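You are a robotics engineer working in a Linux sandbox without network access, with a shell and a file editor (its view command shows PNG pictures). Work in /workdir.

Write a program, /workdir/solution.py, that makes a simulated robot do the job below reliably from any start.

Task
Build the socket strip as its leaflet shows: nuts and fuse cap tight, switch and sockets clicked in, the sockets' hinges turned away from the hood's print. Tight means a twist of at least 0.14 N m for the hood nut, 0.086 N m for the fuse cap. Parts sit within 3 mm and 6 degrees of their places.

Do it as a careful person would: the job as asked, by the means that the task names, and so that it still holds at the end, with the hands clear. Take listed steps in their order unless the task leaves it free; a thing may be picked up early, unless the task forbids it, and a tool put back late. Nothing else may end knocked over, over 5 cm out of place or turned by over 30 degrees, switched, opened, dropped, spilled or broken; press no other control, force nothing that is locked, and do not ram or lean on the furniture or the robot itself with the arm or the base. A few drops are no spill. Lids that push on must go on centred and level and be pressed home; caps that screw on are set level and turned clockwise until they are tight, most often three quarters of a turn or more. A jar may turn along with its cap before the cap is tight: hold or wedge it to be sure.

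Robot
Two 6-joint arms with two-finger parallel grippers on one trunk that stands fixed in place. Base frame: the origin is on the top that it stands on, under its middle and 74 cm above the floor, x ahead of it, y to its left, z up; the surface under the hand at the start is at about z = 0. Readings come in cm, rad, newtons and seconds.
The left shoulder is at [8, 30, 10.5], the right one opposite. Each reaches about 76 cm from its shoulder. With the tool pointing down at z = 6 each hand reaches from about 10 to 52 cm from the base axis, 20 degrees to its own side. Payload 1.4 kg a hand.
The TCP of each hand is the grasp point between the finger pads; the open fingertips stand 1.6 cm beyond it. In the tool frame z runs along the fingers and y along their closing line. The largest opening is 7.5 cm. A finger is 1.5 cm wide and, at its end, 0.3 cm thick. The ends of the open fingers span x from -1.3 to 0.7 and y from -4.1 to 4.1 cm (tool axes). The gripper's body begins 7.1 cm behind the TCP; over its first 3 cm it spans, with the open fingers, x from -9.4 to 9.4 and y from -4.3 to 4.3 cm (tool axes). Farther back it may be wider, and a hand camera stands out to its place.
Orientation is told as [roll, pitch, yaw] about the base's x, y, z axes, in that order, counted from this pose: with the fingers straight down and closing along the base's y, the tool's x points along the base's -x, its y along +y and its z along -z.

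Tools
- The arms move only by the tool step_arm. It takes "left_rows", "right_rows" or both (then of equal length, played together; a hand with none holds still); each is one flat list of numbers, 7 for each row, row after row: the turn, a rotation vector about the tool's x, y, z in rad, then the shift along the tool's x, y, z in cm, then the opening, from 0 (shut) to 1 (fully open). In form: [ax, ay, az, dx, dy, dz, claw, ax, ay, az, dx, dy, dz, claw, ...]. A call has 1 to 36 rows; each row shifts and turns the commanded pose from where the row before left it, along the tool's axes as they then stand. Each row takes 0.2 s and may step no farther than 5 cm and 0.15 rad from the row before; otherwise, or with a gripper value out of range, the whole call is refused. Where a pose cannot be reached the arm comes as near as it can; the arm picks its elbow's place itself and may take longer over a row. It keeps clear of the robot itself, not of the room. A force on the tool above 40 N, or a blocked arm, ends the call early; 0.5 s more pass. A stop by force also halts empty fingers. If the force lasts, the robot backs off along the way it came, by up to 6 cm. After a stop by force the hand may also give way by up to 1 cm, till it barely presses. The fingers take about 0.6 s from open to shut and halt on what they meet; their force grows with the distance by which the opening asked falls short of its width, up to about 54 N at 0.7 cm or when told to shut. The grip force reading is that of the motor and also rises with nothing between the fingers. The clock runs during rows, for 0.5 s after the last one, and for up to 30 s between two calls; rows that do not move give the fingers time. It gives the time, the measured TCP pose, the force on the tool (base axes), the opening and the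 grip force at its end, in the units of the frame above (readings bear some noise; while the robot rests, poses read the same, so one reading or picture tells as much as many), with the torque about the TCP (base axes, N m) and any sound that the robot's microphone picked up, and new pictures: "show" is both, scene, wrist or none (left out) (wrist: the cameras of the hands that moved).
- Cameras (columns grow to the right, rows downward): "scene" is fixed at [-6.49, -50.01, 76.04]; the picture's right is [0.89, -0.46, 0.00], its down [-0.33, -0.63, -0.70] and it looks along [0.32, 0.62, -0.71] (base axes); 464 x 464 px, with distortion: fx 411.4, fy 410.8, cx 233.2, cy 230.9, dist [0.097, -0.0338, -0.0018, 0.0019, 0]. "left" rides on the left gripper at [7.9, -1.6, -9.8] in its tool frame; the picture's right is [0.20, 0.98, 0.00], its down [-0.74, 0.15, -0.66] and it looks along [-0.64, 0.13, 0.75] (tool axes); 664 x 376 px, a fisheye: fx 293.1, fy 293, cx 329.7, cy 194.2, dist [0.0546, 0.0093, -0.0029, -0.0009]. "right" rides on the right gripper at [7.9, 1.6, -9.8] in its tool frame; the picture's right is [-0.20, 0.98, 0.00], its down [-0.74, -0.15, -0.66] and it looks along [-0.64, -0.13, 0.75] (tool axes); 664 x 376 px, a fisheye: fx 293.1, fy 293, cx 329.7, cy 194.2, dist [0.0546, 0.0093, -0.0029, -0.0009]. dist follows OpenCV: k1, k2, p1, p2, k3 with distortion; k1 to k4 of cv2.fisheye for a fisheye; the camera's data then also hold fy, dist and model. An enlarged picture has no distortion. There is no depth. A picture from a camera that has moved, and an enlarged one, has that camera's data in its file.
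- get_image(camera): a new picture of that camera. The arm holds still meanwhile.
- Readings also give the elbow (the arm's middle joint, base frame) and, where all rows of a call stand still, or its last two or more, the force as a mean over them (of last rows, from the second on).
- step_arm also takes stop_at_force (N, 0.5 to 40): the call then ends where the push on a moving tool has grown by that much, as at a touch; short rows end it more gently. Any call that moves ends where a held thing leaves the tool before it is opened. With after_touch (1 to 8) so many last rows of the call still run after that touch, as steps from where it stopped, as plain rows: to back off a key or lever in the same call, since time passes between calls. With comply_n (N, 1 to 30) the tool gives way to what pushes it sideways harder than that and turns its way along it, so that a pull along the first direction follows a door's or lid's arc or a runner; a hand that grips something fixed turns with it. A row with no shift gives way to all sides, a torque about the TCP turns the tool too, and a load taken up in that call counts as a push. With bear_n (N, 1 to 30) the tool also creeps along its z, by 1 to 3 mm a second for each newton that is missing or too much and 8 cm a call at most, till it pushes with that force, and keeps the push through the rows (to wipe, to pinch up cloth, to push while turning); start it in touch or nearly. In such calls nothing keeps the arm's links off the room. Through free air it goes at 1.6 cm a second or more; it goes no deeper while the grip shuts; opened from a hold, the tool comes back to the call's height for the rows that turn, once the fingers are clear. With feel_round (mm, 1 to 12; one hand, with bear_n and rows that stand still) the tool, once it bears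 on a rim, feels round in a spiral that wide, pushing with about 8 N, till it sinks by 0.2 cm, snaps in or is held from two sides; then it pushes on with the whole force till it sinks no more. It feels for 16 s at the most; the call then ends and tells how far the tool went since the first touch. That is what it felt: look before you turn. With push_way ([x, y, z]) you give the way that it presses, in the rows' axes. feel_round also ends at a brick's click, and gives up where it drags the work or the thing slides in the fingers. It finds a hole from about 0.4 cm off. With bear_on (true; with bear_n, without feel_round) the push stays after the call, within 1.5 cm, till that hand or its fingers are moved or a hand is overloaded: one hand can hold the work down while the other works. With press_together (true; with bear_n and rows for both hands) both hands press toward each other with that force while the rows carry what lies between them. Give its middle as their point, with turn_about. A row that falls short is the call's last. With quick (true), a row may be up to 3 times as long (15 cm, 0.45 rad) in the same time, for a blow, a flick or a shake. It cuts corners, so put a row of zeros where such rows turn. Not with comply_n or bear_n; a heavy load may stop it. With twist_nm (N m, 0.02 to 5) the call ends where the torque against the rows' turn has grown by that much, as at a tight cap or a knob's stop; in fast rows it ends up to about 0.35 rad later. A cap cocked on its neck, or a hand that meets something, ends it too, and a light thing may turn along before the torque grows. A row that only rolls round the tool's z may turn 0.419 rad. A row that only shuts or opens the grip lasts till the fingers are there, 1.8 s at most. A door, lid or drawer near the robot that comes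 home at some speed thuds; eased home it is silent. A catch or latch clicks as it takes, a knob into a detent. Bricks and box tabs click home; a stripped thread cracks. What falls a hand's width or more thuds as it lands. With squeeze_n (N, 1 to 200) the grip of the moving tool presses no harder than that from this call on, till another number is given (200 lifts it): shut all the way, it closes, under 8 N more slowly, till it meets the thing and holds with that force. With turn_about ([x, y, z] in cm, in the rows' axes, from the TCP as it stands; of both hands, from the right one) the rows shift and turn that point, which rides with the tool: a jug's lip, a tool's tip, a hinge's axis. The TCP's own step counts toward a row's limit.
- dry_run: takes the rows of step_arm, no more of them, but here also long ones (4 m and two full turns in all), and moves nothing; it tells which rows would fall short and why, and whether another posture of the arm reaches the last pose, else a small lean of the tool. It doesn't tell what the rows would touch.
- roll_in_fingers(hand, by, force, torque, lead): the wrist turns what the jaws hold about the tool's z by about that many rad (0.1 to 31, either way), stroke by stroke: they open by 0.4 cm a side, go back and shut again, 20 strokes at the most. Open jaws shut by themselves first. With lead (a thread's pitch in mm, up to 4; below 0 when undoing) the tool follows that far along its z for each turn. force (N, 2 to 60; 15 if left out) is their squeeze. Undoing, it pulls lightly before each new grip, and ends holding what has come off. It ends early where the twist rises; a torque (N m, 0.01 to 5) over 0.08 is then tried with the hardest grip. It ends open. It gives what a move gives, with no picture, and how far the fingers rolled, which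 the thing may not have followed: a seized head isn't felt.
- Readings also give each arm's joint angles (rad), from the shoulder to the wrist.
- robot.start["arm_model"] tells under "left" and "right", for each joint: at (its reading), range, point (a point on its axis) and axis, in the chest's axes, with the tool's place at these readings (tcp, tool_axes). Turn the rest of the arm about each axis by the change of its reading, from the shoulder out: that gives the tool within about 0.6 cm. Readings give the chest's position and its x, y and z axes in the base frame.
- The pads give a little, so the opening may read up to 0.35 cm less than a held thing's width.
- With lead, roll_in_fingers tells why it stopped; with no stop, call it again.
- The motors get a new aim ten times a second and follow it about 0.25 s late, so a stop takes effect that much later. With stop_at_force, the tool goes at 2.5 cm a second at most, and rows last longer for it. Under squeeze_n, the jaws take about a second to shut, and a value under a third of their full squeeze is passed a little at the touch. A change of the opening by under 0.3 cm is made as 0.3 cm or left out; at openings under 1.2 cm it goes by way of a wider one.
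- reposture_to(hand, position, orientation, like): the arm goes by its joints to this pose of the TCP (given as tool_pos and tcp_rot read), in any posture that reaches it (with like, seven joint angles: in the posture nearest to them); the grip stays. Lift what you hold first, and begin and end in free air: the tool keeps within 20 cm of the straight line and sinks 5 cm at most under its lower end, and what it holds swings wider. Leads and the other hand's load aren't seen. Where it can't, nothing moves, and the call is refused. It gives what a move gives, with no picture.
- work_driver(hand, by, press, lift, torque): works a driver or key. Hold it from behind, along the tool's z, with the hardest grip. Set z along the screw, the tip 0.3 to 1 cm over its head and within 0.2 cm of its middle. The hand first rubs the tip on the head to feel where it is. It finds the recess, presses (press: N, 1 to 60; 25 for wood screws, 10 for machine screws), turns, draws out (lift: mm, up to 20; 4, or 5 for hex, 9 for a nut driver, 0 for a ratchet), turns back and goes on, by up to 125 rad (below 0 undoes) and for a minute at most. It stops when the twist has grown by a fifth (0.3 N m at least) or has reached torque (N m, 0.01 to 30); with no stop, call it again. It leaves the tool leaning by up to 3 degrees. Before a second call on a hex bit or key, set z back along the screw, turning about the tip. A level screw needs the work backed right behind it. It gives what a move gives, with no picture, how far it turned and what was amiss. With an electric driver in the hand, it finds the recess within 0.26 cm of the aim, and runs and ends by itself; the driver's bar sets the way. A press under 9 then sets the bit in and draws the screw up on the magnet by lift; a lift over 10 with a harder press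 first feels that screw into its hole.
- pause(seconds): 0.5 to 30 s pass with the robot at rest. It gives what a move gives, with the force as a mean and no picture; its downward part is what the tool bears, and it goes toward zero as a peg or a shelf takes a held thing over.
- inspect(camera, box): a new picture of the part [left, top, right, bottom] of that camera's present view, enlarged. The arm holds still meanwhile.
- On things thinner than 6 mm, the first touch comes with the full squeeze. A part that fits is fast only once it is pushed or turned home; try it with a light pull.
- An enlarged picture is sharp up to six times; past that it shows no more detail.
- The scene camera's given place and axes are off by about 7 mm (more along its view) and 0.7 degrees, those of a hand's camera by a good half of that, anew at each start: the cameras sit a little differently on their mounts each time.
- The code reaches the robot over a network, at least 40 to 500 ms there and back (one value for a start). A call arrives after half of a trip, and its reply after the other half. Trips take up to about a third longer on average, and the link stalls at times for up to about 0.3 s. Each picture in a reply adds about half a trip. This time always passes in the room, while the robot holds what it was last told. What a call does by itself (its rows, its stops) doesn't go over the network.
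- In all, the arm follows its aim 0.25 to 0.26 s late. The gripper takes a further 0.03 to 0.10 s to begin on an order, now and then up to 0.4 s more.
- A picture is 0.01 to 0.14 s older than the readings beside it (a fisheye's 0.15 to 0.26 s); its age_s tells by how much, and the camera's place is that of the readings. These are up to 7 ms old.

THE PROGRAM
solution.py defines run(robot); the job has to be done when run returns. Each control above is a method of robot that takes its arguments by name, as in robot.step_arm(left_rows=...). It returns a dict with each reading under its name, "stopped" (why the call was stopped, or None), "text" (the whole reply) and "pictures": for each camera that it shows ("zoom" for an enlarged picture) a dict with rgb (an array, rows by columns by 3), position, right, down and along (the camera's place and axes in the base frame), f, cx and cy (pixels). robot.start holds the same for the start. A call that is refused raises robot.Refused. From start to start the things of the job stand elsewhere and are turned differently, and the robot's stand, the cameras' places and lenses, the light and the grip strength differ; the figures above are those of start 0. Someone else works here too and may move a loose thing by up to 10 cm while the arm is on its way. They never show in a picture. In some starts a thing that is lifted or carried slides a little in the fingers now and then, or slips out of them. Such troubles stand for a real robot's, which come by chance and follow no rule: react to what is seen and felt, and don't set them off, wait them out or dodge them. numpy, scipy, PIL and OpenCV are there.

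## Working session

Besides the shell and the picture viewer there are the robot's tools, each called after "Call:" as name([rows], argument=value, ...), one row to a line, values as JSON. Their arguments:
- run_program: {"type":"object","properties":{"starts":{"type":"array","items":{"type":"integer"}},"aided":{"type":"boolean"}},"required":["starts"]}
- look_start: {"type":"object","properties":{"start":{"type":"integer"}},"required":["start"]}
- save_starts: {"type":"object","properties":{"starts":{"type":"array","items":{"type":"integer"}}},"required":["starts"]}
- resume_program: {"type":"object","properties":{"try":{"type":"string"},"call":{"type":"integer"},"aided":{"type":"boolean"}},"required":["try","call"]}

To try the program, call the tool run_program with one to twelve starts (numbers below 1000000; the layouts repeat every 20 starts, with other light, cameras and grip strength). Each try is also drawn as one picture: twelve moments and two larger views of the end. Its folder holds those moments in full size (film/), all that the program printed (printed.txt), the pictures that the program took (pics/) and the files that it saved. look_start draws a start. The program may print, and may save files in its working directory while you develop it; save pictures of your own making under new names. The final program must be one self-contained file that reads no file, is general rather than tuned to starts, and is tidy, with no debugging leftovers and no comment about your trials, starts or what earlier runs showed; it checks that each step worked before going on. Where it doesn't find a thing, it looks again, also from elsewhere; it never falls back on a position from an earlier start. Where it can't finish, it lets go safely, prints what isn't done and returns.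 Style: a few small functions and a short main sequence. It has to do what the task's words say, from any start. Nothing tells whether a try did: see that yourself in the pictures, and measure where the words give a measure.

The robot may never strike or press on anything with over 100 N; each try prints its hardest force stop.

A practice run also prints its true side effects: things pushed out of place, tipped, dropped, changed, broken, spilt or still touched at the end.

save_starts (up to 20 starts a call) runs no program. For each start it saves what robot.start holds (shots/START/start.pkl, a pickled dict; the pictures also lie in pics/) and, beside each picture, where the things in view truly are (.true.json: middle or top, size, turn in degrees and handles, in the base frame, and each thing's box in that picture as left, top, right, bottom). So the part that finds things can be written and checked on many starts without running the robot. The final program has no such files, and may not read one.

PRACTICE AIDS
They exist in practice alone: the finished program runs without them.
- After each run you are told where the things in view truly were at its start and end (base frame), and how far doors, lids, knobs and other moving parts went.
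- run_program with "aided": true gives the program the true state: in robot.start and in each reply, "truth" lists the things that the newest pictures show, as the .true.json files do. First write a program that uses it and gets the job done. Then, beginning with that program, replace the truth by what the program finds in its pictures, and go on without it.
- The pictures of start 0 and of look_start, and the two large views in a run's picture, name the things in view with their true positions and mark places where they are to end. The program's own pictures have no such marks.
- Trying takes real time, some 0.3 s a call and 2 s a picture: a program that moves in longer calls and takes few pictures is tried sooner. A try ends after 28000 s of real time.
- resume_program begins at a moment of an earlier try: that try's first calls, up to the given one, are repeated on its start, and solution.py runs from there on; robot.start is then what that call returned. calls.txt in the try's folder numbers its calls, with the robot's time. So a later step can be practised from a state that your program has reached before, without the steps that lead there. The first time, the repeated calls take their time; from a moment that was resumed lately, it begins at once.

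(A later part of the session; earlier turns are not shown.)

```bash
cd /workdir && wc -l src/*.py && cat src/a_geometry.py src/b_solids.py src/c_shapes.py
```

```text
   48 src/a_geometry.py
   99 src/b_solids.py
  133 src/c_shapes.py
  190 src/d_vision.py
  226 src/e_arm.py
  115 src/f_parts.py
   78 src/g_top.py
  118 src/h_scene.py
  111 src/i_motion.py
  168 src/j_plan.py
  119 src/k_search.py
  113 src/l_work.py
  204 src/m_fit.py
  167 src/n_fasten.py
   62 src/o_main.py
 1951 total
import contextlib
import functools
import itertools
from collections import namedtuple

import cv2
import numpy as np
from scipy.spatial import ConvexHull
from scipy.spatial.transform import Rotation

# ---------------------------------------------------------------- geometry

inv = np.linalg.inv
norm = np.linalg.norm


def pose(position=(0, 0, 0), turn=(0, 0, 0)):
    """A 4 x 4 pose from a position and a rotation vector or matrix."""
    out, turn = np.eye(4), np.asarray(turn, float)
    out[:3, :3] = turn if turn.ndim == 2 else cv2.Rodrigues(turn)[0]
    out[:3, 3] = position
    return out


def shift(x=0.0, y=0.0, z=0.0):
    return pose((x, y, z))


def spin(x=0.0, y=0.0, z=0.0):
    """A turn whose rotation vector is given in degrees."""
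    return pose(turn=np.radians([x, y, z]))


def twist(frame):
    """Position and rotation vector of a pose, as six numbers."""
    return np.r_[frame[:3, 3], Rotation.from_matrix(frame[:3, :3]).as_rotvec()]


def apply(frame, points):
    return np.asarray(points, float) @ frame[:3, :3].T + frame[:3, 3]


def heading(frame):
    return np.degrees(np.arctan2(frame[1, 0], frame[0, 0]))


def wrap(degrees):
    return (degrees + 180) % 360 - 180
# ---------------------------------------------------------------- solid models

Solid = namedtuple("Solid", "points colour hole", defaults=[False])


def box(xs, ys, zs, colour):
    return Solid(np.array(list(itertools.product(xs, ys, zs)), float), colour)


def lathe(profile, colour, at=(0, 0), sides=28):
    """The solid that (radius, height) pairs sweep round an upright axis."""
    angles = np.arange(sides) * 2 * np.pi / sides
    return Solid(np.array([(at[0] + r * np.cos(a), at[1] + r * np.sin(a), z)
                           for r, z in profile for a in angles]), colour)


def disc(radius, zs, colour, at=(0, 0), sides=28):
    return lathe([(radius, z) for z in zs], colour, at, sides)


def moved(frame, solid):
    return solid._replace(points=apply(frame, solid.points))


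def hole(solid):
    return solid._replace(hole=True)


def both(value):
    return -value, value


class Shape:
    """Convex solids with their edges and a ray caster. A hole is cut out of the solids before it."""

    def __init__(self, solids):
        self.solids = solids
        self.points = np.vstack([solid.points for solid in solids])
        planes, owner, edges, first = [], [], [], 0
        for index, solid in enumerate(solids):
            hull = ConvexHull(solid.points)
            faces = hull.equations
            same = (faces[:, :3] @ faces[:, :3].T > 1 - 1e-7).argmax(1)
            kept, face = np.unique(same, return_inverse=True)
            for i, neighbours in enumerate(hull.neighbors):
                for corner, j in enumerate(neighbours):
                    if face[i] < face[j]:
                        ends = first + np.delete(hull.simplices[i], corner)
                        edges.append([*ends, len(planes) + face[i], len(planes) + face[j]])
            planes += list(faces[kept])
            owner += [index] * len(kept)
            first += len(solid.points)
        self.planes, self.owner, self.edges = np.array(planes), np.array(owner), np.array(edges)
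        self.starts = np.searchsorted(self.owner, np.arange(len(solids)))
        self.holes = np.array([solid.hole for solid in solids])
        self.colours = np.array([solid.colour for solid in solids], float)

    def cast(self, frame, eye, rays):
        """Depth and shaded colour that each ray from the eye meets, the shape being at frame."""
        eye, rays = apply(inv(frame), eye), (rays @ frame[:3, :3]).astype(np.float32)
        rate = rays @ self.planes[:, :3].T.astype(np.float32)
        rate[rate == 0] = 1e-9
        depth = -(self.planes @ np.r_[eye, 1]).astype(np.float32) / rate
        enter = np.maximum.reduceat(np.where(rate < 0, depth, 0), self.starts, axis=1)
        leave = np.minimum.reduceat(np.where(rate > 0, depth, 1e6), self.starts, axis=1)
        met, wall = enter.copy(), np.tile(np.arange(len(self.solids)), (len(rays), 1))
        for h in np.flatnonzero(self.holes):
            inside = (met[:, :h] > enter[:, [h]] - 1e-3) & (met[:, :h] < leave[:, [h]])
            met[:, :h], wall[:, :h] = np.where(inside, leave[:, [h]], met[:, :h]), np.where(inside, h, wall[:, :h])
        met[(met > leave - 1e-3) | self.holes] = 1e6
        rows, nearest = np.arange(len(rays)), met.argmin(1)
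        met, wall = met[rows, nearest], wall[rows, nearest]
        face = np.where(self.owner == wall[:, None], np.abs(depth - met[:, None]), 1e9).argmin(1)
        upward = np.clip(self.planes[face, :3] @ frame[2, :3], 0, 1)
        return met, self.colours[wall] * (0.62 + 0.38 * upward[:, None])

    def drawn_edges(self, eye):
        """Point numbers of the edges that are creases or outlines for an eye in the shape's frame."""
        one, other = self.planes[self.edges[:, 2]], self.planes[self.edges[:, 3]]
        sees_one, sees_other = one @ np.r_[eye, 1] > 0, other @ np.r_[eye, 1] > 0
        crease = (one[:, :3] * other[:, :3]).sum(1) < 0.8
        return self.edges[(sees_one != sees_other) | (crease & sees_one), :2]

    def distance(self, points):
        """About how far each point, in the shape's frame, is outside it."""
        heights = np.maximum.reduceat(points @ self.planes[:, :3].T + self.planes[:, 3], self.starts, axis=1)
        return heights[:, ~self.holes].min(1)

    def wire(self):
        """Points along the edges."""
        ends = self.points[self.edges[:, :2]]
        points = [ends[:, 0] + share * (ends[:, 1] - ends[:, 0]) for share in np.linspace(0, 1, 7)]
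        return np.unique(np.vstack(points).round(2), axis=0)

    def gap(self, points, most):
        """The least distance of any of the points, if it is under the most."""
        near = ((points > self.points.min(0) - most) & (points < self.points.max(0) + most)).all(1)
        return self.distance(points[near]).min(initial=most)
# ---------------------------------------------------------------- the shapes of the kit (cm)
# The strip's x runs from the gland's end to the sockets' end; the hood's print is on its -y side.

MAT, GREY, FLOOR = (122, 134, 124), (110, 114, 117), (90, 94, 97)
BLACK, WHITE, STEEL, DARK = (46, 46, 46), (208, 206, 197), (290, 290, 285), (52, 51, 48)
BROWN, GREEN, BLUE, NAVY = (112, 68, 42), (54, 126, 54), (50, 74, 155), (46, 58, 147)
BRASS, ORANGE, RED, YELLOW = (190, 145, 50), (225, 110, 52), (198, 46, 38), (218, 175, 38)
WOOD, GLASS, NICKEL, SHADE = (155, 118, 76), (260, 245, 215), (190, 186, 180), (10, 10, 10)

STUDS, TUBE, SWITCH_X, SOCKET_XS = (-13.0, 14.0), -9.4, -6.2, (-1.4, 4.2, 9.8)
LANES = {"brown": (-2, BROWN), "green": (0, GREEN), "blue": (2, BLUE)}


def base_shape():
    solids = [box((-16.1, 16.05), both(3.25), (0.05, 0.3), FLOOR), box((15.85, 16.15), both(3.35), (0, 0.9), GREY),
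              disc(0.7, (0.3, 5.03), BLACK, (TUBE, 0)), disc(0.36, (5.02, 5.032), SHADE, (TUBE, 0), 20)]
    for side in (-1, 1):
        solids += [box(xs, np.multiply(side, ys), zs, GREY) for xs, ys, zs in [
            (both(16.15), (3.05, 3.35), (0, 0.9)), ((-16.15, -15.85), (1.4, 3.35), (0, 0.9)),
            ((-15.38, -14.62), (1.35, 1.55), (0.3, 2.1)), ((-15.38, -15.19), (1, 1.55), (0.3, 2.1)),
            ((-14.81, -14.62), (1, 1.55), (0.3, 2.1)), ((-7.32, -5.08), (1.95, 2.12), (0.3, 0.8))]]
        solids.append(box((SWITCH_X + 0.95 * side, SWITCH_X + 1.12 * side), both(2.12), (0.3, 0.8), GREY))
    for x in STUDS:
        solids += [disc(0.6, (0.3, 3.78), GREY, (x, 0), 20),
                   lathe([(0.25, 3.78), (0.25, 5.65), (0.12, 5.8)], STEEL, (x, 0), 14)]
    for y, colour in LANES.values():
        solids.append(box((-1, 9.4), (y - 0.3, y + 0.3), (0.29, 0.303), colour))
        for end, wall, mouth in ((-3.81, -3.64, -2.4), (12.21, 12.04, 10.8)):
            solids.append(box((end, wall), (y - 0.52, y + 0.52), (0.3, 0.88), GREY))
            solids += [box((end, mouth), (y + 0.35 * side, y + 0.52 * side), (0.3, 0.88), GREY) for side in (-1, 1)]
    return Shape(solids)


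def hood_shape():
    plate = (3.6, 3.8)
    holes = [disc(0.315, plate, NICKEL, (x, 0), 16) for x in STUDS]
    holes += [disc(1.84, plate, NICKEL, (x, 0), 40) for x in SOCKET_XS]
    holes += [disc(0.75, plate, NICKEL, (TUBE, 0), 24), box((-15.8, -15.5), both(0.99), (0, 2.2), NICKEL),
              box((SWITCH_X - 1.04, SWITCH_X + 1.04), both(1.435), plate, NICKEL)]
    return Shape([box(both(15.5), both(2.7), (0.1, 3.602), (60, 62, 58)),
                  box(both(15.8), both(3), (0, 3.8), WHITE), *map(hole, holes)])


def bar_shape(colour):
    clips = [box((x - 0.38, x + 0.38), both(0.18), (1.1, 1.38), BRASS) for x in (-5.6, 0, 5.6)]
    return Shape([box(both(7.8), both(0.295), (0, 1.1), colour), box(both(7.4), both(0.05), (1.1, 1.25), BRASS), *clips])


def block_shape():
    screws = [lathe([(0.257, 1.47), (0.18, 1.49)], WHITE, (x, y), 12) for x in both(0.4) for y in (-1.21, 0, 1.21)]
    return Shape([box(both(0.893), both(1.895), (0, 1.47), ORANGE), *screws])


def gland_shape():
    turned = [disc(0.89, (0.13, 0.85), BLACK), moved(spin(z=30), disc(1.385, (0.85, 1.75), BLACK, sides=6)),
              lathe([(1.134, 1.75), (1.02, 2.37), (0.63, 2.75)], BLACK)]
    return Shape([box(both(0.13), both(1.29), (0, 2.4), BLACK),
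                  *(moved(shift(z=1.2) @ spin(y=-90), solid) for solid in turned)])


def nut_shape():
    head = lathe([(0.98, 0.23), (1.085, 0.34), (1.085, 1.14), (1.025, 1.2)], BLACK)
    return Shape([head, disc(0.5, (0, 0.23), BLACK, sides=12), disc(0.275, (1.19, 1.202), SHADE, sides=16)])


def cap_shape():
    return Shape([disc(0.97, (0, 1.6), YELLOW)])


def fuse_shape(side=NICKEL, top=DARK):
    """Its metal ends mirror what is round them."""
    pieces = [(0.305, (0.62, 2.58), GLASS), (0.318, (0, 0.62), NICKEL), (0.318, (2.58, 3.19), side), (0.318, (3.19, 3.2), top)]
    return Shape([disc(*piece, sides=16) for piece in pieces])


def holder_shape():
    return Shape([box(both(1.78), both(1.78), (0, 1.38), WOOD)])


def switch_shape():
    rocker = [Solid(np.array([(x, y, z) for x in both(0.895) for y, z in ((0, 2), (end, 2), (0, 2.42), (end, top))]), RED)
              for end, top in ((-1.2, 2.43), (1.2, 2.66))]
    return Shape([box(both(0.975), both(1.39), (0, 1.78), BLACK), box(both(1.25), both(1.65), (1.78, 2), BLACK), *rocker])


def socket_shape():
    """The lid's hinge is on the +y side."""
    corners = [disc(0.49, (2.33, 2.65), NAVY, (x, y), 12).points for x in both(2.01) for y in both(2.01)]
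    return Shape([Solid(np.vstack(corners), NAVY), disc(1.79, (1, 2.33), BLACK),
                  lathe([(2.175, 2.65), (2.175, 3.6), (1.85, 3.73)], NAVY, sides=36),
                  box(both(0.79), (2.03, 2.63), (3.27, 3.63), NAVY), box(both(0.81), (-2.68, -1.9), (3.28, 3.43), NAVY),
                  *(box((0.89 * side, 1.11 * side), (2, 2.62), (2.65, 3.57), NAVY) for side in (-1, 1)),
                  *(hole(disc(0.2, (2.33, 2.65), NAVY, (x, y), 10)) for x in both(1.9) for y in both(1.9))])


def board(x, ys, z):
    """A leaflet that leans back by 30 degrees from its lower edge."""
    return Solid(np.array([(x + dx, y, z + dz) for y in ys for dx, dz in ((0, 0), (17.3, 0), (17.3, 30))]), WHITE)


def workplace_shapes():
    """The leaflet on its foot, the middle of whose front is the origin, and what stands to the left and right."""
    solids = [box((0, 20), both(21.6), (0, 2.8), WOOD), board(0.5, both(21), 2.8),
              board(-11.3, (36.8, 80), 0), box((-38.5, -24.5), (36, 49.5), (0, 4), YELLOW),
              box((-35, -7), (-60, -35), (0, 2.5), GREY), box((0, 20), (-80, -44), (0, 9), WOOD)]
    return [Shape([solid]) for solid in solids]


def mount_shapes():
    """The robot's pole and the plates under its arms."""
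    return [Shape([disc(4.9, (0, 8), DARK, sides=12), disc(2.5, (8, 50), DARK, sides=8)]),
            *(Shape([box((2.4, 9.4), (y - 10, y + 10), (0, 0.4), DARK)]) for y in both(30))]


FINGERTIP = 1.6
FINGER = [(FINGERTIP, 0.5, -0.45, 0, 0.33), (-0.825, 0.44, -2.68, 0.055, 0.76), (-5, 0.65, -6.65, 0.39, 2.24)]


@functools.lru_cache(None)
def finger_shape(width):
    """Both fingers in the tool's frame; FINGER lists cuts as z, front x, back x, inner y and outer y."""
    return Shape([Solid(np.array([(x, side * (width / 2 + y), z) for z, front, back, inner, outer in cuts
                                  for x, y in ((front, inner), (front, outer), (back, inner), (back, inner + 0.25))]), DARK)
                  for side in (-1, 1) for cuts in (FINGER[:2], FINGER[1:])])


@functools.lru_cache(None)
def hand_shape(width):
    """The fingers with the gripper's body and camera."""
    fingers = finger_shape(width).solids
    roots = [solid.points[solid.points[:, 2] < -4] for solid in fingers]
    neck = Solid(np.vstack([*roots, box((-9.4, 1), both(4.3), [-7.1], DARK).points]), DARK)
    return Shape([*fingers, neck, box((-9.4, 10.5), both(4.3), (-12, -7.1), DARK)])
```

```bash
cd /workdir && cat src/e_arm.py src/f_parts.py src/i_motion.py
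```

```text
# ---------------------------------------------------------------- arms

JOINTS = [0, 1, 3, 4, 5, 6]
DOWN = spin(y=180)
WIDEST = 7.5
POLE = np.outer(range(0, 40, 3), (0, 0, 1))
DRAG = np.array([0.0045, 0.012, 0.0085, 0.006, 0.005, 0.005])  # rad by which friction keeps each joint behind
STIFFNESS = np.array([80, 80, 80, 10, 10, 10]) * 100  # N cm per rad


class Failure(Exception):
    """A step did not work."""


def pointing(position, yaw=0.0, tilt=0.0):
    """A tool pose with the fingers down, facing yaw, and tilted forward by tilt."""
    return shift(*position) @ spin(z=yaw) @ spin(y=-tilt) @ DOWN


class Chain:
    """The kinematics of one arm: a swivel, three joints in an upright plane, and a wrist that leans and rolls."""

    def __init__(self, start, hand):
        model, chest = start["arm_model"][hand], np.array(start["chest position"])
        self.zero, self.points, self.axes = (np.array(model[key])[JOINTS] for key in ("at", "point", "axis"))
        self.points = self.points + chest
        self.axes /= norm(self.axes, axis=1, keepdims=True)
        self.low, self.high = np.array(model["range"])[JOINTS].T
        self.home = pose(model["tcp"] + chest, Rotation.from_matrix(np.transpose(model["tool_axes"])).as_matrix())
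        self.foot = self.points[0] * [1, 1, 0]
        lean, roll = apply(inv(self.home), self.points[4:])
        self.wrist = np.r_[roll[:2], lean[2]]
        self.links = norm(np.diff([*self.points[1:4], apply(self.home, self.wrist)], axis=0), axis=1)
        self.shoulder = complex(self.points[1, 2], norm((self.points[1] - self.foot)[:2]))
        self.signs = np.sign(self.axes[range(6), [2, 1, 1, 1, 0, 2]])
        self.datum = self.zero - self.signs * self.bends(self.home)

    def posture(self, angles):
        """The tool's pose, the joints' axes and a point on each."""
        turn, offset, axes, points = np.eye(3), np.zeros(3), np.zeros((6, 3)), np.zeros((6, 3))
        for i, angle in enumerate(angles - self.zero):
            axes[i], points[i] = turn @ self.axes[i], turn @ self.points[i] + offset
            turn = turn @ cv2.Rodrigues(self.axes[i] * angle)[0]
            offset = points[i] - turn @ self.points[i]
        return pose(offset, turn) @ self.home, axes, points

    def motion(self, angles):
        """The tool's pose and how each joint shifts and turns it."""
        frame, axes, points = self.posture(angles)
        return frame, np.vstack([np.cross(axes, frame[:3, 3] - points).T, axes.T])

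    def spine(self, angles):
        """Points along the middle of the arm, from its foot to its wrist."""
        frame, _, points = self.posture(angles)
        joints = [self.foot + [0, 0, 3], *points[1:4], apply(frame, self.wrist)]
        return np.vstack([np.linspace(a, b, 9) for a, b in zip(joints, joints[1:])])

    def tool(self, angles):
        return self.posture(angles)[0]

    def bends(self, frame):
        """The angles between the links that put the tool at the frame; not numbers if it is too far."""
        x, y, z = apply(frame, self.wrist) - self.foot
        swivel = np.arctan2(y, x)
        turn = pose(turn=(0, 0, -swivel)) @ frame @ DOWN
        pitch, lean, roll = np.arctan2(turn[0, 2], turn[2, 2]), -np.arcsin(turn[1, 2]), np.arctan2(*turn[1, :2])
        upper, fore, hand = self.links
        span = complex(z, np.hypot(x, y)) + hand * np.exp(1j * pitch) - self.shoulder
        cosine = (abs(span) ** 2 - upper ** 2 - fore ** 2) / (2 * upper * fore)
        elbow = np.arccos(cosine) if abs(cosine) < 0.98 else np.nan
        rise = np.angle(span) - np.angle(upper + fore * np.exp(1j * elbow))
        return np.array([swivel, rise, elbow, pitch - rise - elbow, lean, roll])

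    def solve(self, frame):
        return self.datum + self.signs * self.bends(frame)

    def polish(self, frame, angles):
        """Bring angles that nearly give the frame right onto it."""
        now, rates = self.motion(angles)
        miss = np.r_[frame[:3, 3] - now[:3, 3], cv2.Rodrigues(frame[:3, :3] @ now[:3, :3].T)[0].ravel()]
        return angles + np.linalg.solve(rates, miss)


class Arm:
    """One arm with its camera. Its error, six joint offsets and a shift, is found by looking."""

    def __init__(self, robot, hand):
        self.robot, self.hand, self.chain = robot, hand, Chain(robot.start, hand)
        self.lens = robot.start["pictures"][hand]
        self.error, self.opening, self.load, self.grip = np.zeros(9), WIDEST, None, None
        self.partner, self.snags = None, []  # snags are the postures in which it has been blocked
        self.note(robot.start)
        self.aim, self.command = self.read, self.tool
        axes = Rotation.from_matrix(np.transpose([self.lens[key] for key in ("right", "down", "along")]))
        self.mount = inv(self.tool) @ pose(self.lens["position"], axes.as_matrix())

    def note(self, reply):
        self.reply = reply
        turn = Rotation.from_euler("xyz", self.reading("tcp_rot")).as_matrix()
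        frame = pose(self.reading("tool_pos"), turn) @ DOWN
        self.read = self.chain.polish(frame, np.array(self.reading("joint angles"))[JOINTS])

    def reading(self, name):
        return self.reply[f"{self.hand}_{name}"]

    def tool_at(self, angles):
        """Where the tool truly is at these readings."""
        return shift(*self.error[6:]) @ self.chain.tool(angles + self.error[:6])

    @property
    def tool(self):
        return self.tool_at(self.read)

    @property
    def width(self):
        return self.reading("gripper_width")

    @property
    def spine(self):
        return self.chain.spine(self.read)

    def solve(self, frame):
        """The readings at which the tool is truly at the frame."""
        frame = shift(*-self.error[6:]) @ frame
        angles = self.chain.solve(frame)
        if np.isnan(angles).any():
            raise Failure(f"the {self.hand} arm is too short")
        return self.chain.polish(frame, angles) - self.error[:6]

    def room(self, frame):
        """By how many rad the joints stay within their limits with the tool at the frame."""
        angles = self.chain.solve(shift(*-self.error[6:]) @ frame) - self.error[:6]
        room = np.minimum(angles - self.chain.low, self.chain.high - angles).min()
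        return -1.0 if np.isnan(room) else room

    def rows(self, route, pace=1.0):
        """Rows, rounded as the robot takes them, through a list of joint angles, and the pose that they command."""
        rows, begin, command = [], self.aim, self.command
        for goal in np.clip(route, self.chain.low + 0.003, self.chain.high - 0.003):
            for count in itertools.count(max(1, int(np.abs(goal - begin).max() / 0.2 / pace))):
                frames = [self.chain.tool(angles) for angles in np.linspace(begin, goal, count + 1)]
                steps = [twist(inv(a) @ b) for a, b in zip(frames, frames[1:])]
                if max(max(norm(step[:3]) / 4.8, norm(step[3:]) / 0.148) for step in steps) < pace:
                    break
            for frame in frames[1:]:
                step = twist(inv(command) @ frame)
                way, turn = step[:3].round(2), step[3:].round(4)
                rows.append([*turn, *way, self.opening / WIDEST])
                command = command @ pose(way, turn)
            begin = goal
        return np.array(rows), command

    def allows(self, route):
        """Whether the robot can follow the route without meeting itself, by its readings and as it truly stands."""
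        route = [*route, route[-1] + self.error[:6]]
        rows = next(rows for rows, _ in (self.rows(route, pace) for pace in (1, 2, 4)) if len(rows) <= 36)
        return "fall short" not in self.robot.dry_run(**{self.hand + "_rows": rows.ravel().tolist()})["text"]

    def reset_aims(self):
        """Tell both arms to stay where they are, so that their aims are known again."""
        self.partner.note(self.reply)
        for arm in (self.partner, self):
            arm.aim, arm.command = arm.read, arm.chain.tool(arm.read)
            arm.note(self.robot.reposture_to(hand=arm.hand, position=arm.reading("tool_pos"),
                                             orientation=arm.reading("tcp_rot")))

    def play(self, route, pace=1.0, **options):
        """Follow the route; returns whether it ran to its end."""
        rows, self.command = self.rows(route, pace)
        self.aim = np.clip(route[-1], self.chain.low + 0.003, self.chain.high - 0.003)
        for first in range(0, len(rows), 36):
            self.note(self.robot.step_arm(**{self.hand + "_rows": rows[first:first + 36].ravel().tolist()}, **options))
            if self.reply["stopped"] or "out of reach" in self.reply["text"]:
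                if "blocked" in self.reply["text"] or "out of reach" in self.reply["text"]:
                    self.snags.append(self.read)
                self.reset_aims()
                return False
        return True

    def picture(self, point, radius):
        """An enlarged picture of what lies within the radius round a point."""
        seen = apply(inv(self.tool @ self.mount), point)
        lens = self.lens
        matrix = np.array([[lens["f"], 0, lens["cx"]], [0, lens["fy"], lens["cy"]], [0, 0, 1]])
        middle = cv2.fisheye.projectPoints(seen[None, None], np.zeros(3), np.zeros(3), matrix, np.array(lens["dist"]))[0]
        half = np.clip(lens["f"] * np.arctan(radius / norm(seen)), 56, 230) * np.array([1, 0.5])
        middle = np.clip(middle.ravel(), half, lens["rgb"].shape[1::-1] - half)
        reply = self.robot.inspect(camera=self.hand, box=np.r_[middle - half, middle + half].astype(int).tolist())
        return HandPicture(self, reply["pictures"]["zoom"])


class HandPicture(Picture):
    """A picture from a hand's camera, whose place follows the arm's calibration."""

    def __init__(self, arm, data):
        super().__init__(data, None)
        self.arm, self.read, self.width = arm, arm.read, round(arm.width, 1)
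        self.update()
        hidden = np.zeros(self.rgb.shape[:2], np.uint8)
        loads = [apply(arm.grip, arm.load.shape.points)] if arm.load else []
        for points in [solid.points for solid in hand_shape(self.width).solids[:5]] + loads:
            cv2.fillConvexPoly(hidden, cv2.convexHull(self.pixels(apply(self.tool, points)).astype(np.int32)), 1)
        hand = apply(arm.partner.tool, [(0, 0, -3), (-5, 0, -9), (6, 0, -9)])
        for point in [*arm.spine, *arm.partner.spine, *hand, *POLE]:
            depth = apply(inv(self.frame), point)[2]
            if depth > 10:
                cv2.circle(hidden, self.pixels(point).astype(int).tolist(), int(4.5 * self.f / depth), 1, -1)
        self.free = 1 - cv2.dilate(hidden, np.ones((15, 15)))

    def tones(self):
        """The picture's tones, balanced by the mat, which fills most of what lies below the camera."""
        pixels = np.mgrid[:self.size[0]:8, :self.size[1]:8].reshape(2, -1).T
        rays = self.rays(pixels)
        below = (self.free[pixels[:, 1], pixels[:, 0]] > 0) & (rays[:, 2] < -0.6 * norm(rays, axis=1))
        colours = self.rgb[pixels[below, 1], pixels[below, 0]]
        off = (tones(colours) - tones(MAT))[:, :2]
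        for width in (0.15, 0.08, 0.04):
            near = norm(off, axis=1) < max(width, np.percentile(norm(off, axis=1), 10))
            off -= np.median(off[near], axis=0)
        return tones(cv2.blur(self.rgb, (3, 3)) * (MAT / np.median(colours[near], axis=0)))

    def update(self):
        self.tool = self.arm.tool_at(self.read)
        self.frame = self.tool @ self.arm.mount
        self.fingers = Body(finger_shape(self.width), self.tool, blind=True)
# ---------------------------------------------------------------- the parts and where they are


class Part:
    """A part of the kit. It is at frame; seat is its place on the strip, and it looks the same each symmetry degrees."""

    def __init__(self, kind, shape, symmetry, seat=None, name=None):
        self.kind, self.name, self.shape, self.symmetry, self.seat = kind, name or kind, shape, symmetry, seat
        self.low, self.high = shape.points.min(0), shape.points.max(0)
        self.centre, self.radius = (self.low + self.high) / 2, norm(shape.points[:, :2], axis=1).max()
        self.is_long = self.radius > 4
        self.frame, self.entered = None, False

    @property
    def body(self):
        return Body(self.shape, self.frame)

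    @property
    def middle(self):
        return apply(self.frame, self.centre)

    def ends(self, frame):
        return apply(frame, [(x, 0, self.high[2] / 2) for x in (self.low[0], self.high[0])])

    def is_near(self, frame, distance, degrees):
        turn, period = heading(inv(self.frame) @ frame), self.symmetry or 1
        return norm((frame - self.frame)[:2, 3]) < distance and abs((turn + period / 2) % period - period / 2) < degrees


def kit():
    """The parts in the order in which the leaflet puts them on the base."""
    bars = [Part("bar", bar_shape(colour), 180, shift(4.2, y, 0.3), f"{name} bar") for name, (y, colour) in LANES.items()]
    return [*bars,
            Part("gland", gland_shape(), 360, shift(-15, 0, 0.3)),
            Part("block", block_shape(), 180, shift(SWITCH_X, 0, 0.3)),
            Part("hood", hood_shape(), 360, shift(z=0.3)),
            *(Part("nut", nut_shape(), 0, shift(x, 0, 4.1)) for x in STUDS),
            Part("fuse", fuse_shape(), 0, shift(TUBE, 0, 2.4)),
            Part("cap", cap_shape(), 0, shift(TUBE, 0, 4.27)),
            Part("switch", switch_shape(), 360, shift(SWITCH_X, 0, 2.32)),
            *(Part("socket", socket_shape(), 360, shift(x, 0, 1.77)) for x in SOCKET_XS)]


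def flat(frame):
    return shift(*frame[:2, 3]) @ spin(z=heading(frame))


class Calibration:
    """A Kalman filter over the arms' errors and the places of the parts that lie on the table."""

    def __init__(self, arms, parts):
        self.arms = arms
        self.rows = {arm: slice(9 * i, 9 * i + 9) for i, arm in enumerate(arms)}
        self.rows.update({part: slice(18 + 3 * i, 21 + 3 * i) for i, part in enumerate(parts)})
        self.spread = np.zeros((18 + 3 * len(parts),) * 2)
        self.last = {arm: arm.read for arm in arms}
        for arm in arms:
            # In the posture that an arm starts in, its offsets turn the tool but hardly shift it.
            causes = np.eye(9)
            causes[6:, :6] = -arm.chain.motion(arm.read)[1][:3]
            causes *= [0.01, 0.02, 0.025, 0.06, 0.03, 0.04, 0.3, 0.2, 0.25]
            self.spread[self.rows[arm], self.rows[arm]] = causes @ causes.T
        for part in parts:
            self.forget(part)

    def forget(self, part, distance=1.0, degrees=8.0):
        rows = self.rows[part]
        self.spread[rows], self.spread[:, rows] = 0, 0
        self.spread[rows, rows] = np.diag(np.square([distance, distance, np.radians(degrees)]))

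    def doubt(self, arm):
        """By how many rad an arm's hand may be turned from where it is thought to be."""
        rates = np.c_[arm.chain.motion(arm.read)[1][3:], np.zeros((3, 3))]
        return np.sqrt(np.trace(rates @ self.spread[self.rows[arm], self.rows[arm]] @ rates.T) / 2)

    def expect(self, picture, part):
        """How the part's pose as seen changes with the filter's numbers, and that pose's covariance."""
        arm = picture.arm
        own = self.rows[arm].start + np.arange(6)
        self.spread[own, own] += 0.003 ** 2 * np.minimum(norm(picture.read - self.last[arm]), 1)
        self.last[arm] = picture.read
        motion = arm.chain.motion(picture.read + arm.error[:6])[1]
        shifts = motion[:3] + np.cross(motion[3:].T, part.frame[:3, 3] - picture.tool[:3, 3]).T
        back = part.frame[:3, :3].T
        rates = np.zeros((6, len(self.spread)))
        rates[:, self.rows[arm]] = -np.block([[back @ shifts, back], [back @ motion[3:], np.zeros((3, 3))]])
        rates[[0, 1, 5], self.rows[part]] = np.eye(3)
        length, width, _ = part.high - part.low
        ray = np.r_[apply(inv(part.frame), picture.eye) * 0.05 / width, 0, 0, 0]
        flaws = np.outer(ray, ray) + leeway(0.06, 0.2 + 3 / np.array([width, length, length]))
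        return rates, rates @ self.spread @ rates.T + flaws

    def learn(self, picture, part, fit):
        rates, spread = self.expect(picture, part)
        gain = self.spread @ rates.T @ inv(spread)
        change = gain @ twist(inv(part.frame) @ fit.frame)
        self.spread -= gain @ (spread - inv(fit.info)) @ gain.T
        for thing, rows in self.rows.items():
            if thing in self.arms:
                thing.error = thing.error + change[rows]
            elif thing.frame is not None:
                thing.frame = thing.frame @ pose([*change[rows][:2], 0], [0, 0, change[rows][2]])
        picture.update()


def find_fingers(picture):
    """Correct the place of a hand's camera by where the fingers show in its picture."""
    fits = []
    for depth in np.linspace(-1.5, 1.5, 7):
        fingers = Body(picture.fingers.shape, shift(*depth * picture.frame[:3, 2]) @ picture.tool)
        frame = slide(picture, fingers, [], 1.3)
        fits.append(refine(picture, fingers._replace(frame=frame), [], frame, leeway(0.6, 0.3), (20, 12, 6, 3)))
    if best(fits).quality > GOOD:
        picture.arm.mount = inv(best(fits).frame) @ picture.frame
    return best(fits).quality > GOOD
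# ---------------------------------------------------------------- moving

CRUISE = 7.5  # the height at which fingertips and loads cross the table
ROOM = 0.04  # rad that joints keep from their limits


def lowest(arm, frame):
    """The height of the lowest point of the hand and its load with the tool at the frame."""
    points = hand_shape(round(arm.opening, 1)).points
    if arm.load:
        points = np.vstack([points, apply(arm.grip, arm.load.shape.points)])
    return apply(frame, points)[:, 2].min()


def raised(arm, frame, height=CRUISE):
    """The frame lifted till all is above the height, and leaned outward as far as the joints need it."""
    x, y, _ = frame[:3, 3] - arm.chain.foot
    axis = np.array([y, -x, 0]) / np.hypot(x, y)
    for inward, lean in itertools.product((0, 3, 6), np.radians(np.arange(0, 50, 2))):
        leaned = pose(frame[:3, 3] + inward * np.cross(axis, [0, 0, 1]), pose(turn=axis * lean)[:3, :3] @ frame[:3, :3])
        leaned = shift(z=max(height - lowest(arm, leaned), 0)) @ leaned
        if arm.room(leaned) > ROOM / 2:
            return leaned
    raise Failure("the arm cannot rise there")


def straight(arm, start, end, step=2.5):
    """Joint angles along the straight way between two frames."""
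    way = twist(inv(start) @ end)
    count = 1 + int(max(norm(way[:3]) / step, norm(way[3:]) / 0.14))
    frames = [start @ pose(*np.split(way * share / count, 2)) for share in range(1, count)]
    return [*(arm.solve(frame) for frame in frames if arm.room(frame) > -1), arm.solve(end)]


def leading(arm, route):
    """The route with its end pushed on by as much as friction keeps the joints back."""
    before = [arm.read, *route][-2]
    return [*route[:-1], route[-1] + DRAG * np.tanh((route[-1] - before) / 0.003)]


def upright_way(arm, frame):
    """Joint angles from the frame straight up, as far as the joints allow, and on to the height for crossing."""
    top = raised(arm, frame)
    rungs = [shift(z=z) @ frame for z in np.arange(0, min(top[2, 3] - frame[2, 3], 4.6), 1.5)]
    rungs = [frame, *itertools.takewhile(lambda rung: arm.room(rung) > 0, rungs[1:])]
    return [*map(arm.solve, rungs), *straight(arm, rungs[-1], top)]


def way_to(arm, frame):
    """The route up, across the table and down to the frame."""
    up, down = upright_way(arm, arm.tool), upright_way(arm, frame)[::-1]
    between = np.linspace(up[-1], down[0], 2 + int(np.abs(up[-1] - down[0]).max() / 0.4))[1:-1]
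    return [*up[1:], *(arm.solve(raised(arm, arm.tool_at(angles), CRUISE - 0.5)) for angles in between), *down]


def travel(arm, frame):
    route = leading(arm, way_to(arm, frame))
    if not arm.play([*route, route[-1]]):
        raise Failure("the arm was stopped on its way")


def move(arm, frame, step=2.5, **options):
    return arm.play(leading(arm, straight(arm, arm.tool, frame, step)), **options)


def shaking(route, first, last, shoulder=1.0):
    """The route with a shake on it that frees the joints from friction; its size goes from first to last."""
    sizes = np.linspace(first, last, len(route)) * (-1) ** np.arange(len(route))
    return [*(np.array(route) + sizes[:, None] * DRAG * [1, shoulder, -1, 1, 1, 1]), route[-1]]


def settle(arm, frame, tolerance=0.08, tries=3):
    """Bring the tool right to the frame."""
    goal = aim = arm.solve(frame)
    for _ in range(tries):
        miss = twist(inv(frame) @ arm.tool)
        if norm(miss[:2]) < tolerance and abs(miss[2]) < 2 * tolerance and norm(miss[3:]) < 0.01:
            break
        arm.play(shaking([aim] * 8, 1.8, 0.6))
        aim = aim + 0.5 * (goal - arm.read)


def ease_up(arm, height):
    """Rise straight up with the joints kept free, so that the hand does not swerve."""
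    rungs = [shift(z=z) @ arm.tool for z in np.linspace(0, height, 2 + int(abs(height) / 0.35))[1:]]
    route = [arm.solve(rung) for rung in itertools.takewhile(lambda rung: arm.room(rung) > -0.02, rungs)]
    arm.play(shaking(route or [arm.read], 1.2, 1.2))


def pushing(arm, angles, force):
    """The aim that makes the soft joints push the tool down with the force while they stand at the angles."""
    return angles - force * arm.chain.motion(angles + arm.error[:6])[1][2] / STIFFNESS


def press(arm, force):
    """Push straight down with the force, and let up again."""
    arm.play([pushing(arm, arm.read, share * force) for share in (0.2, 0.4, 0.6, 0.8, 1, 1, 1)])
    arm.play([pushing(arm, arm.read, share * force) for share in (0.6, 0.3, 0)])


def set_fingers(arm, opening, **options):
    arm.opening = opening
    arm.play([arm.aim], **options)


def park(arm):
    """Fold the arm up, out of the other's way."""
    side = np.sign(arm.chain.foot[1])
    spot = pointing(arm.chain.foot + [21, 5 * side, 21], 13 * side, 30)
    if norm((arm.tool - spot)[:3, 3]) > 4:
        travel(arm, spot)
```

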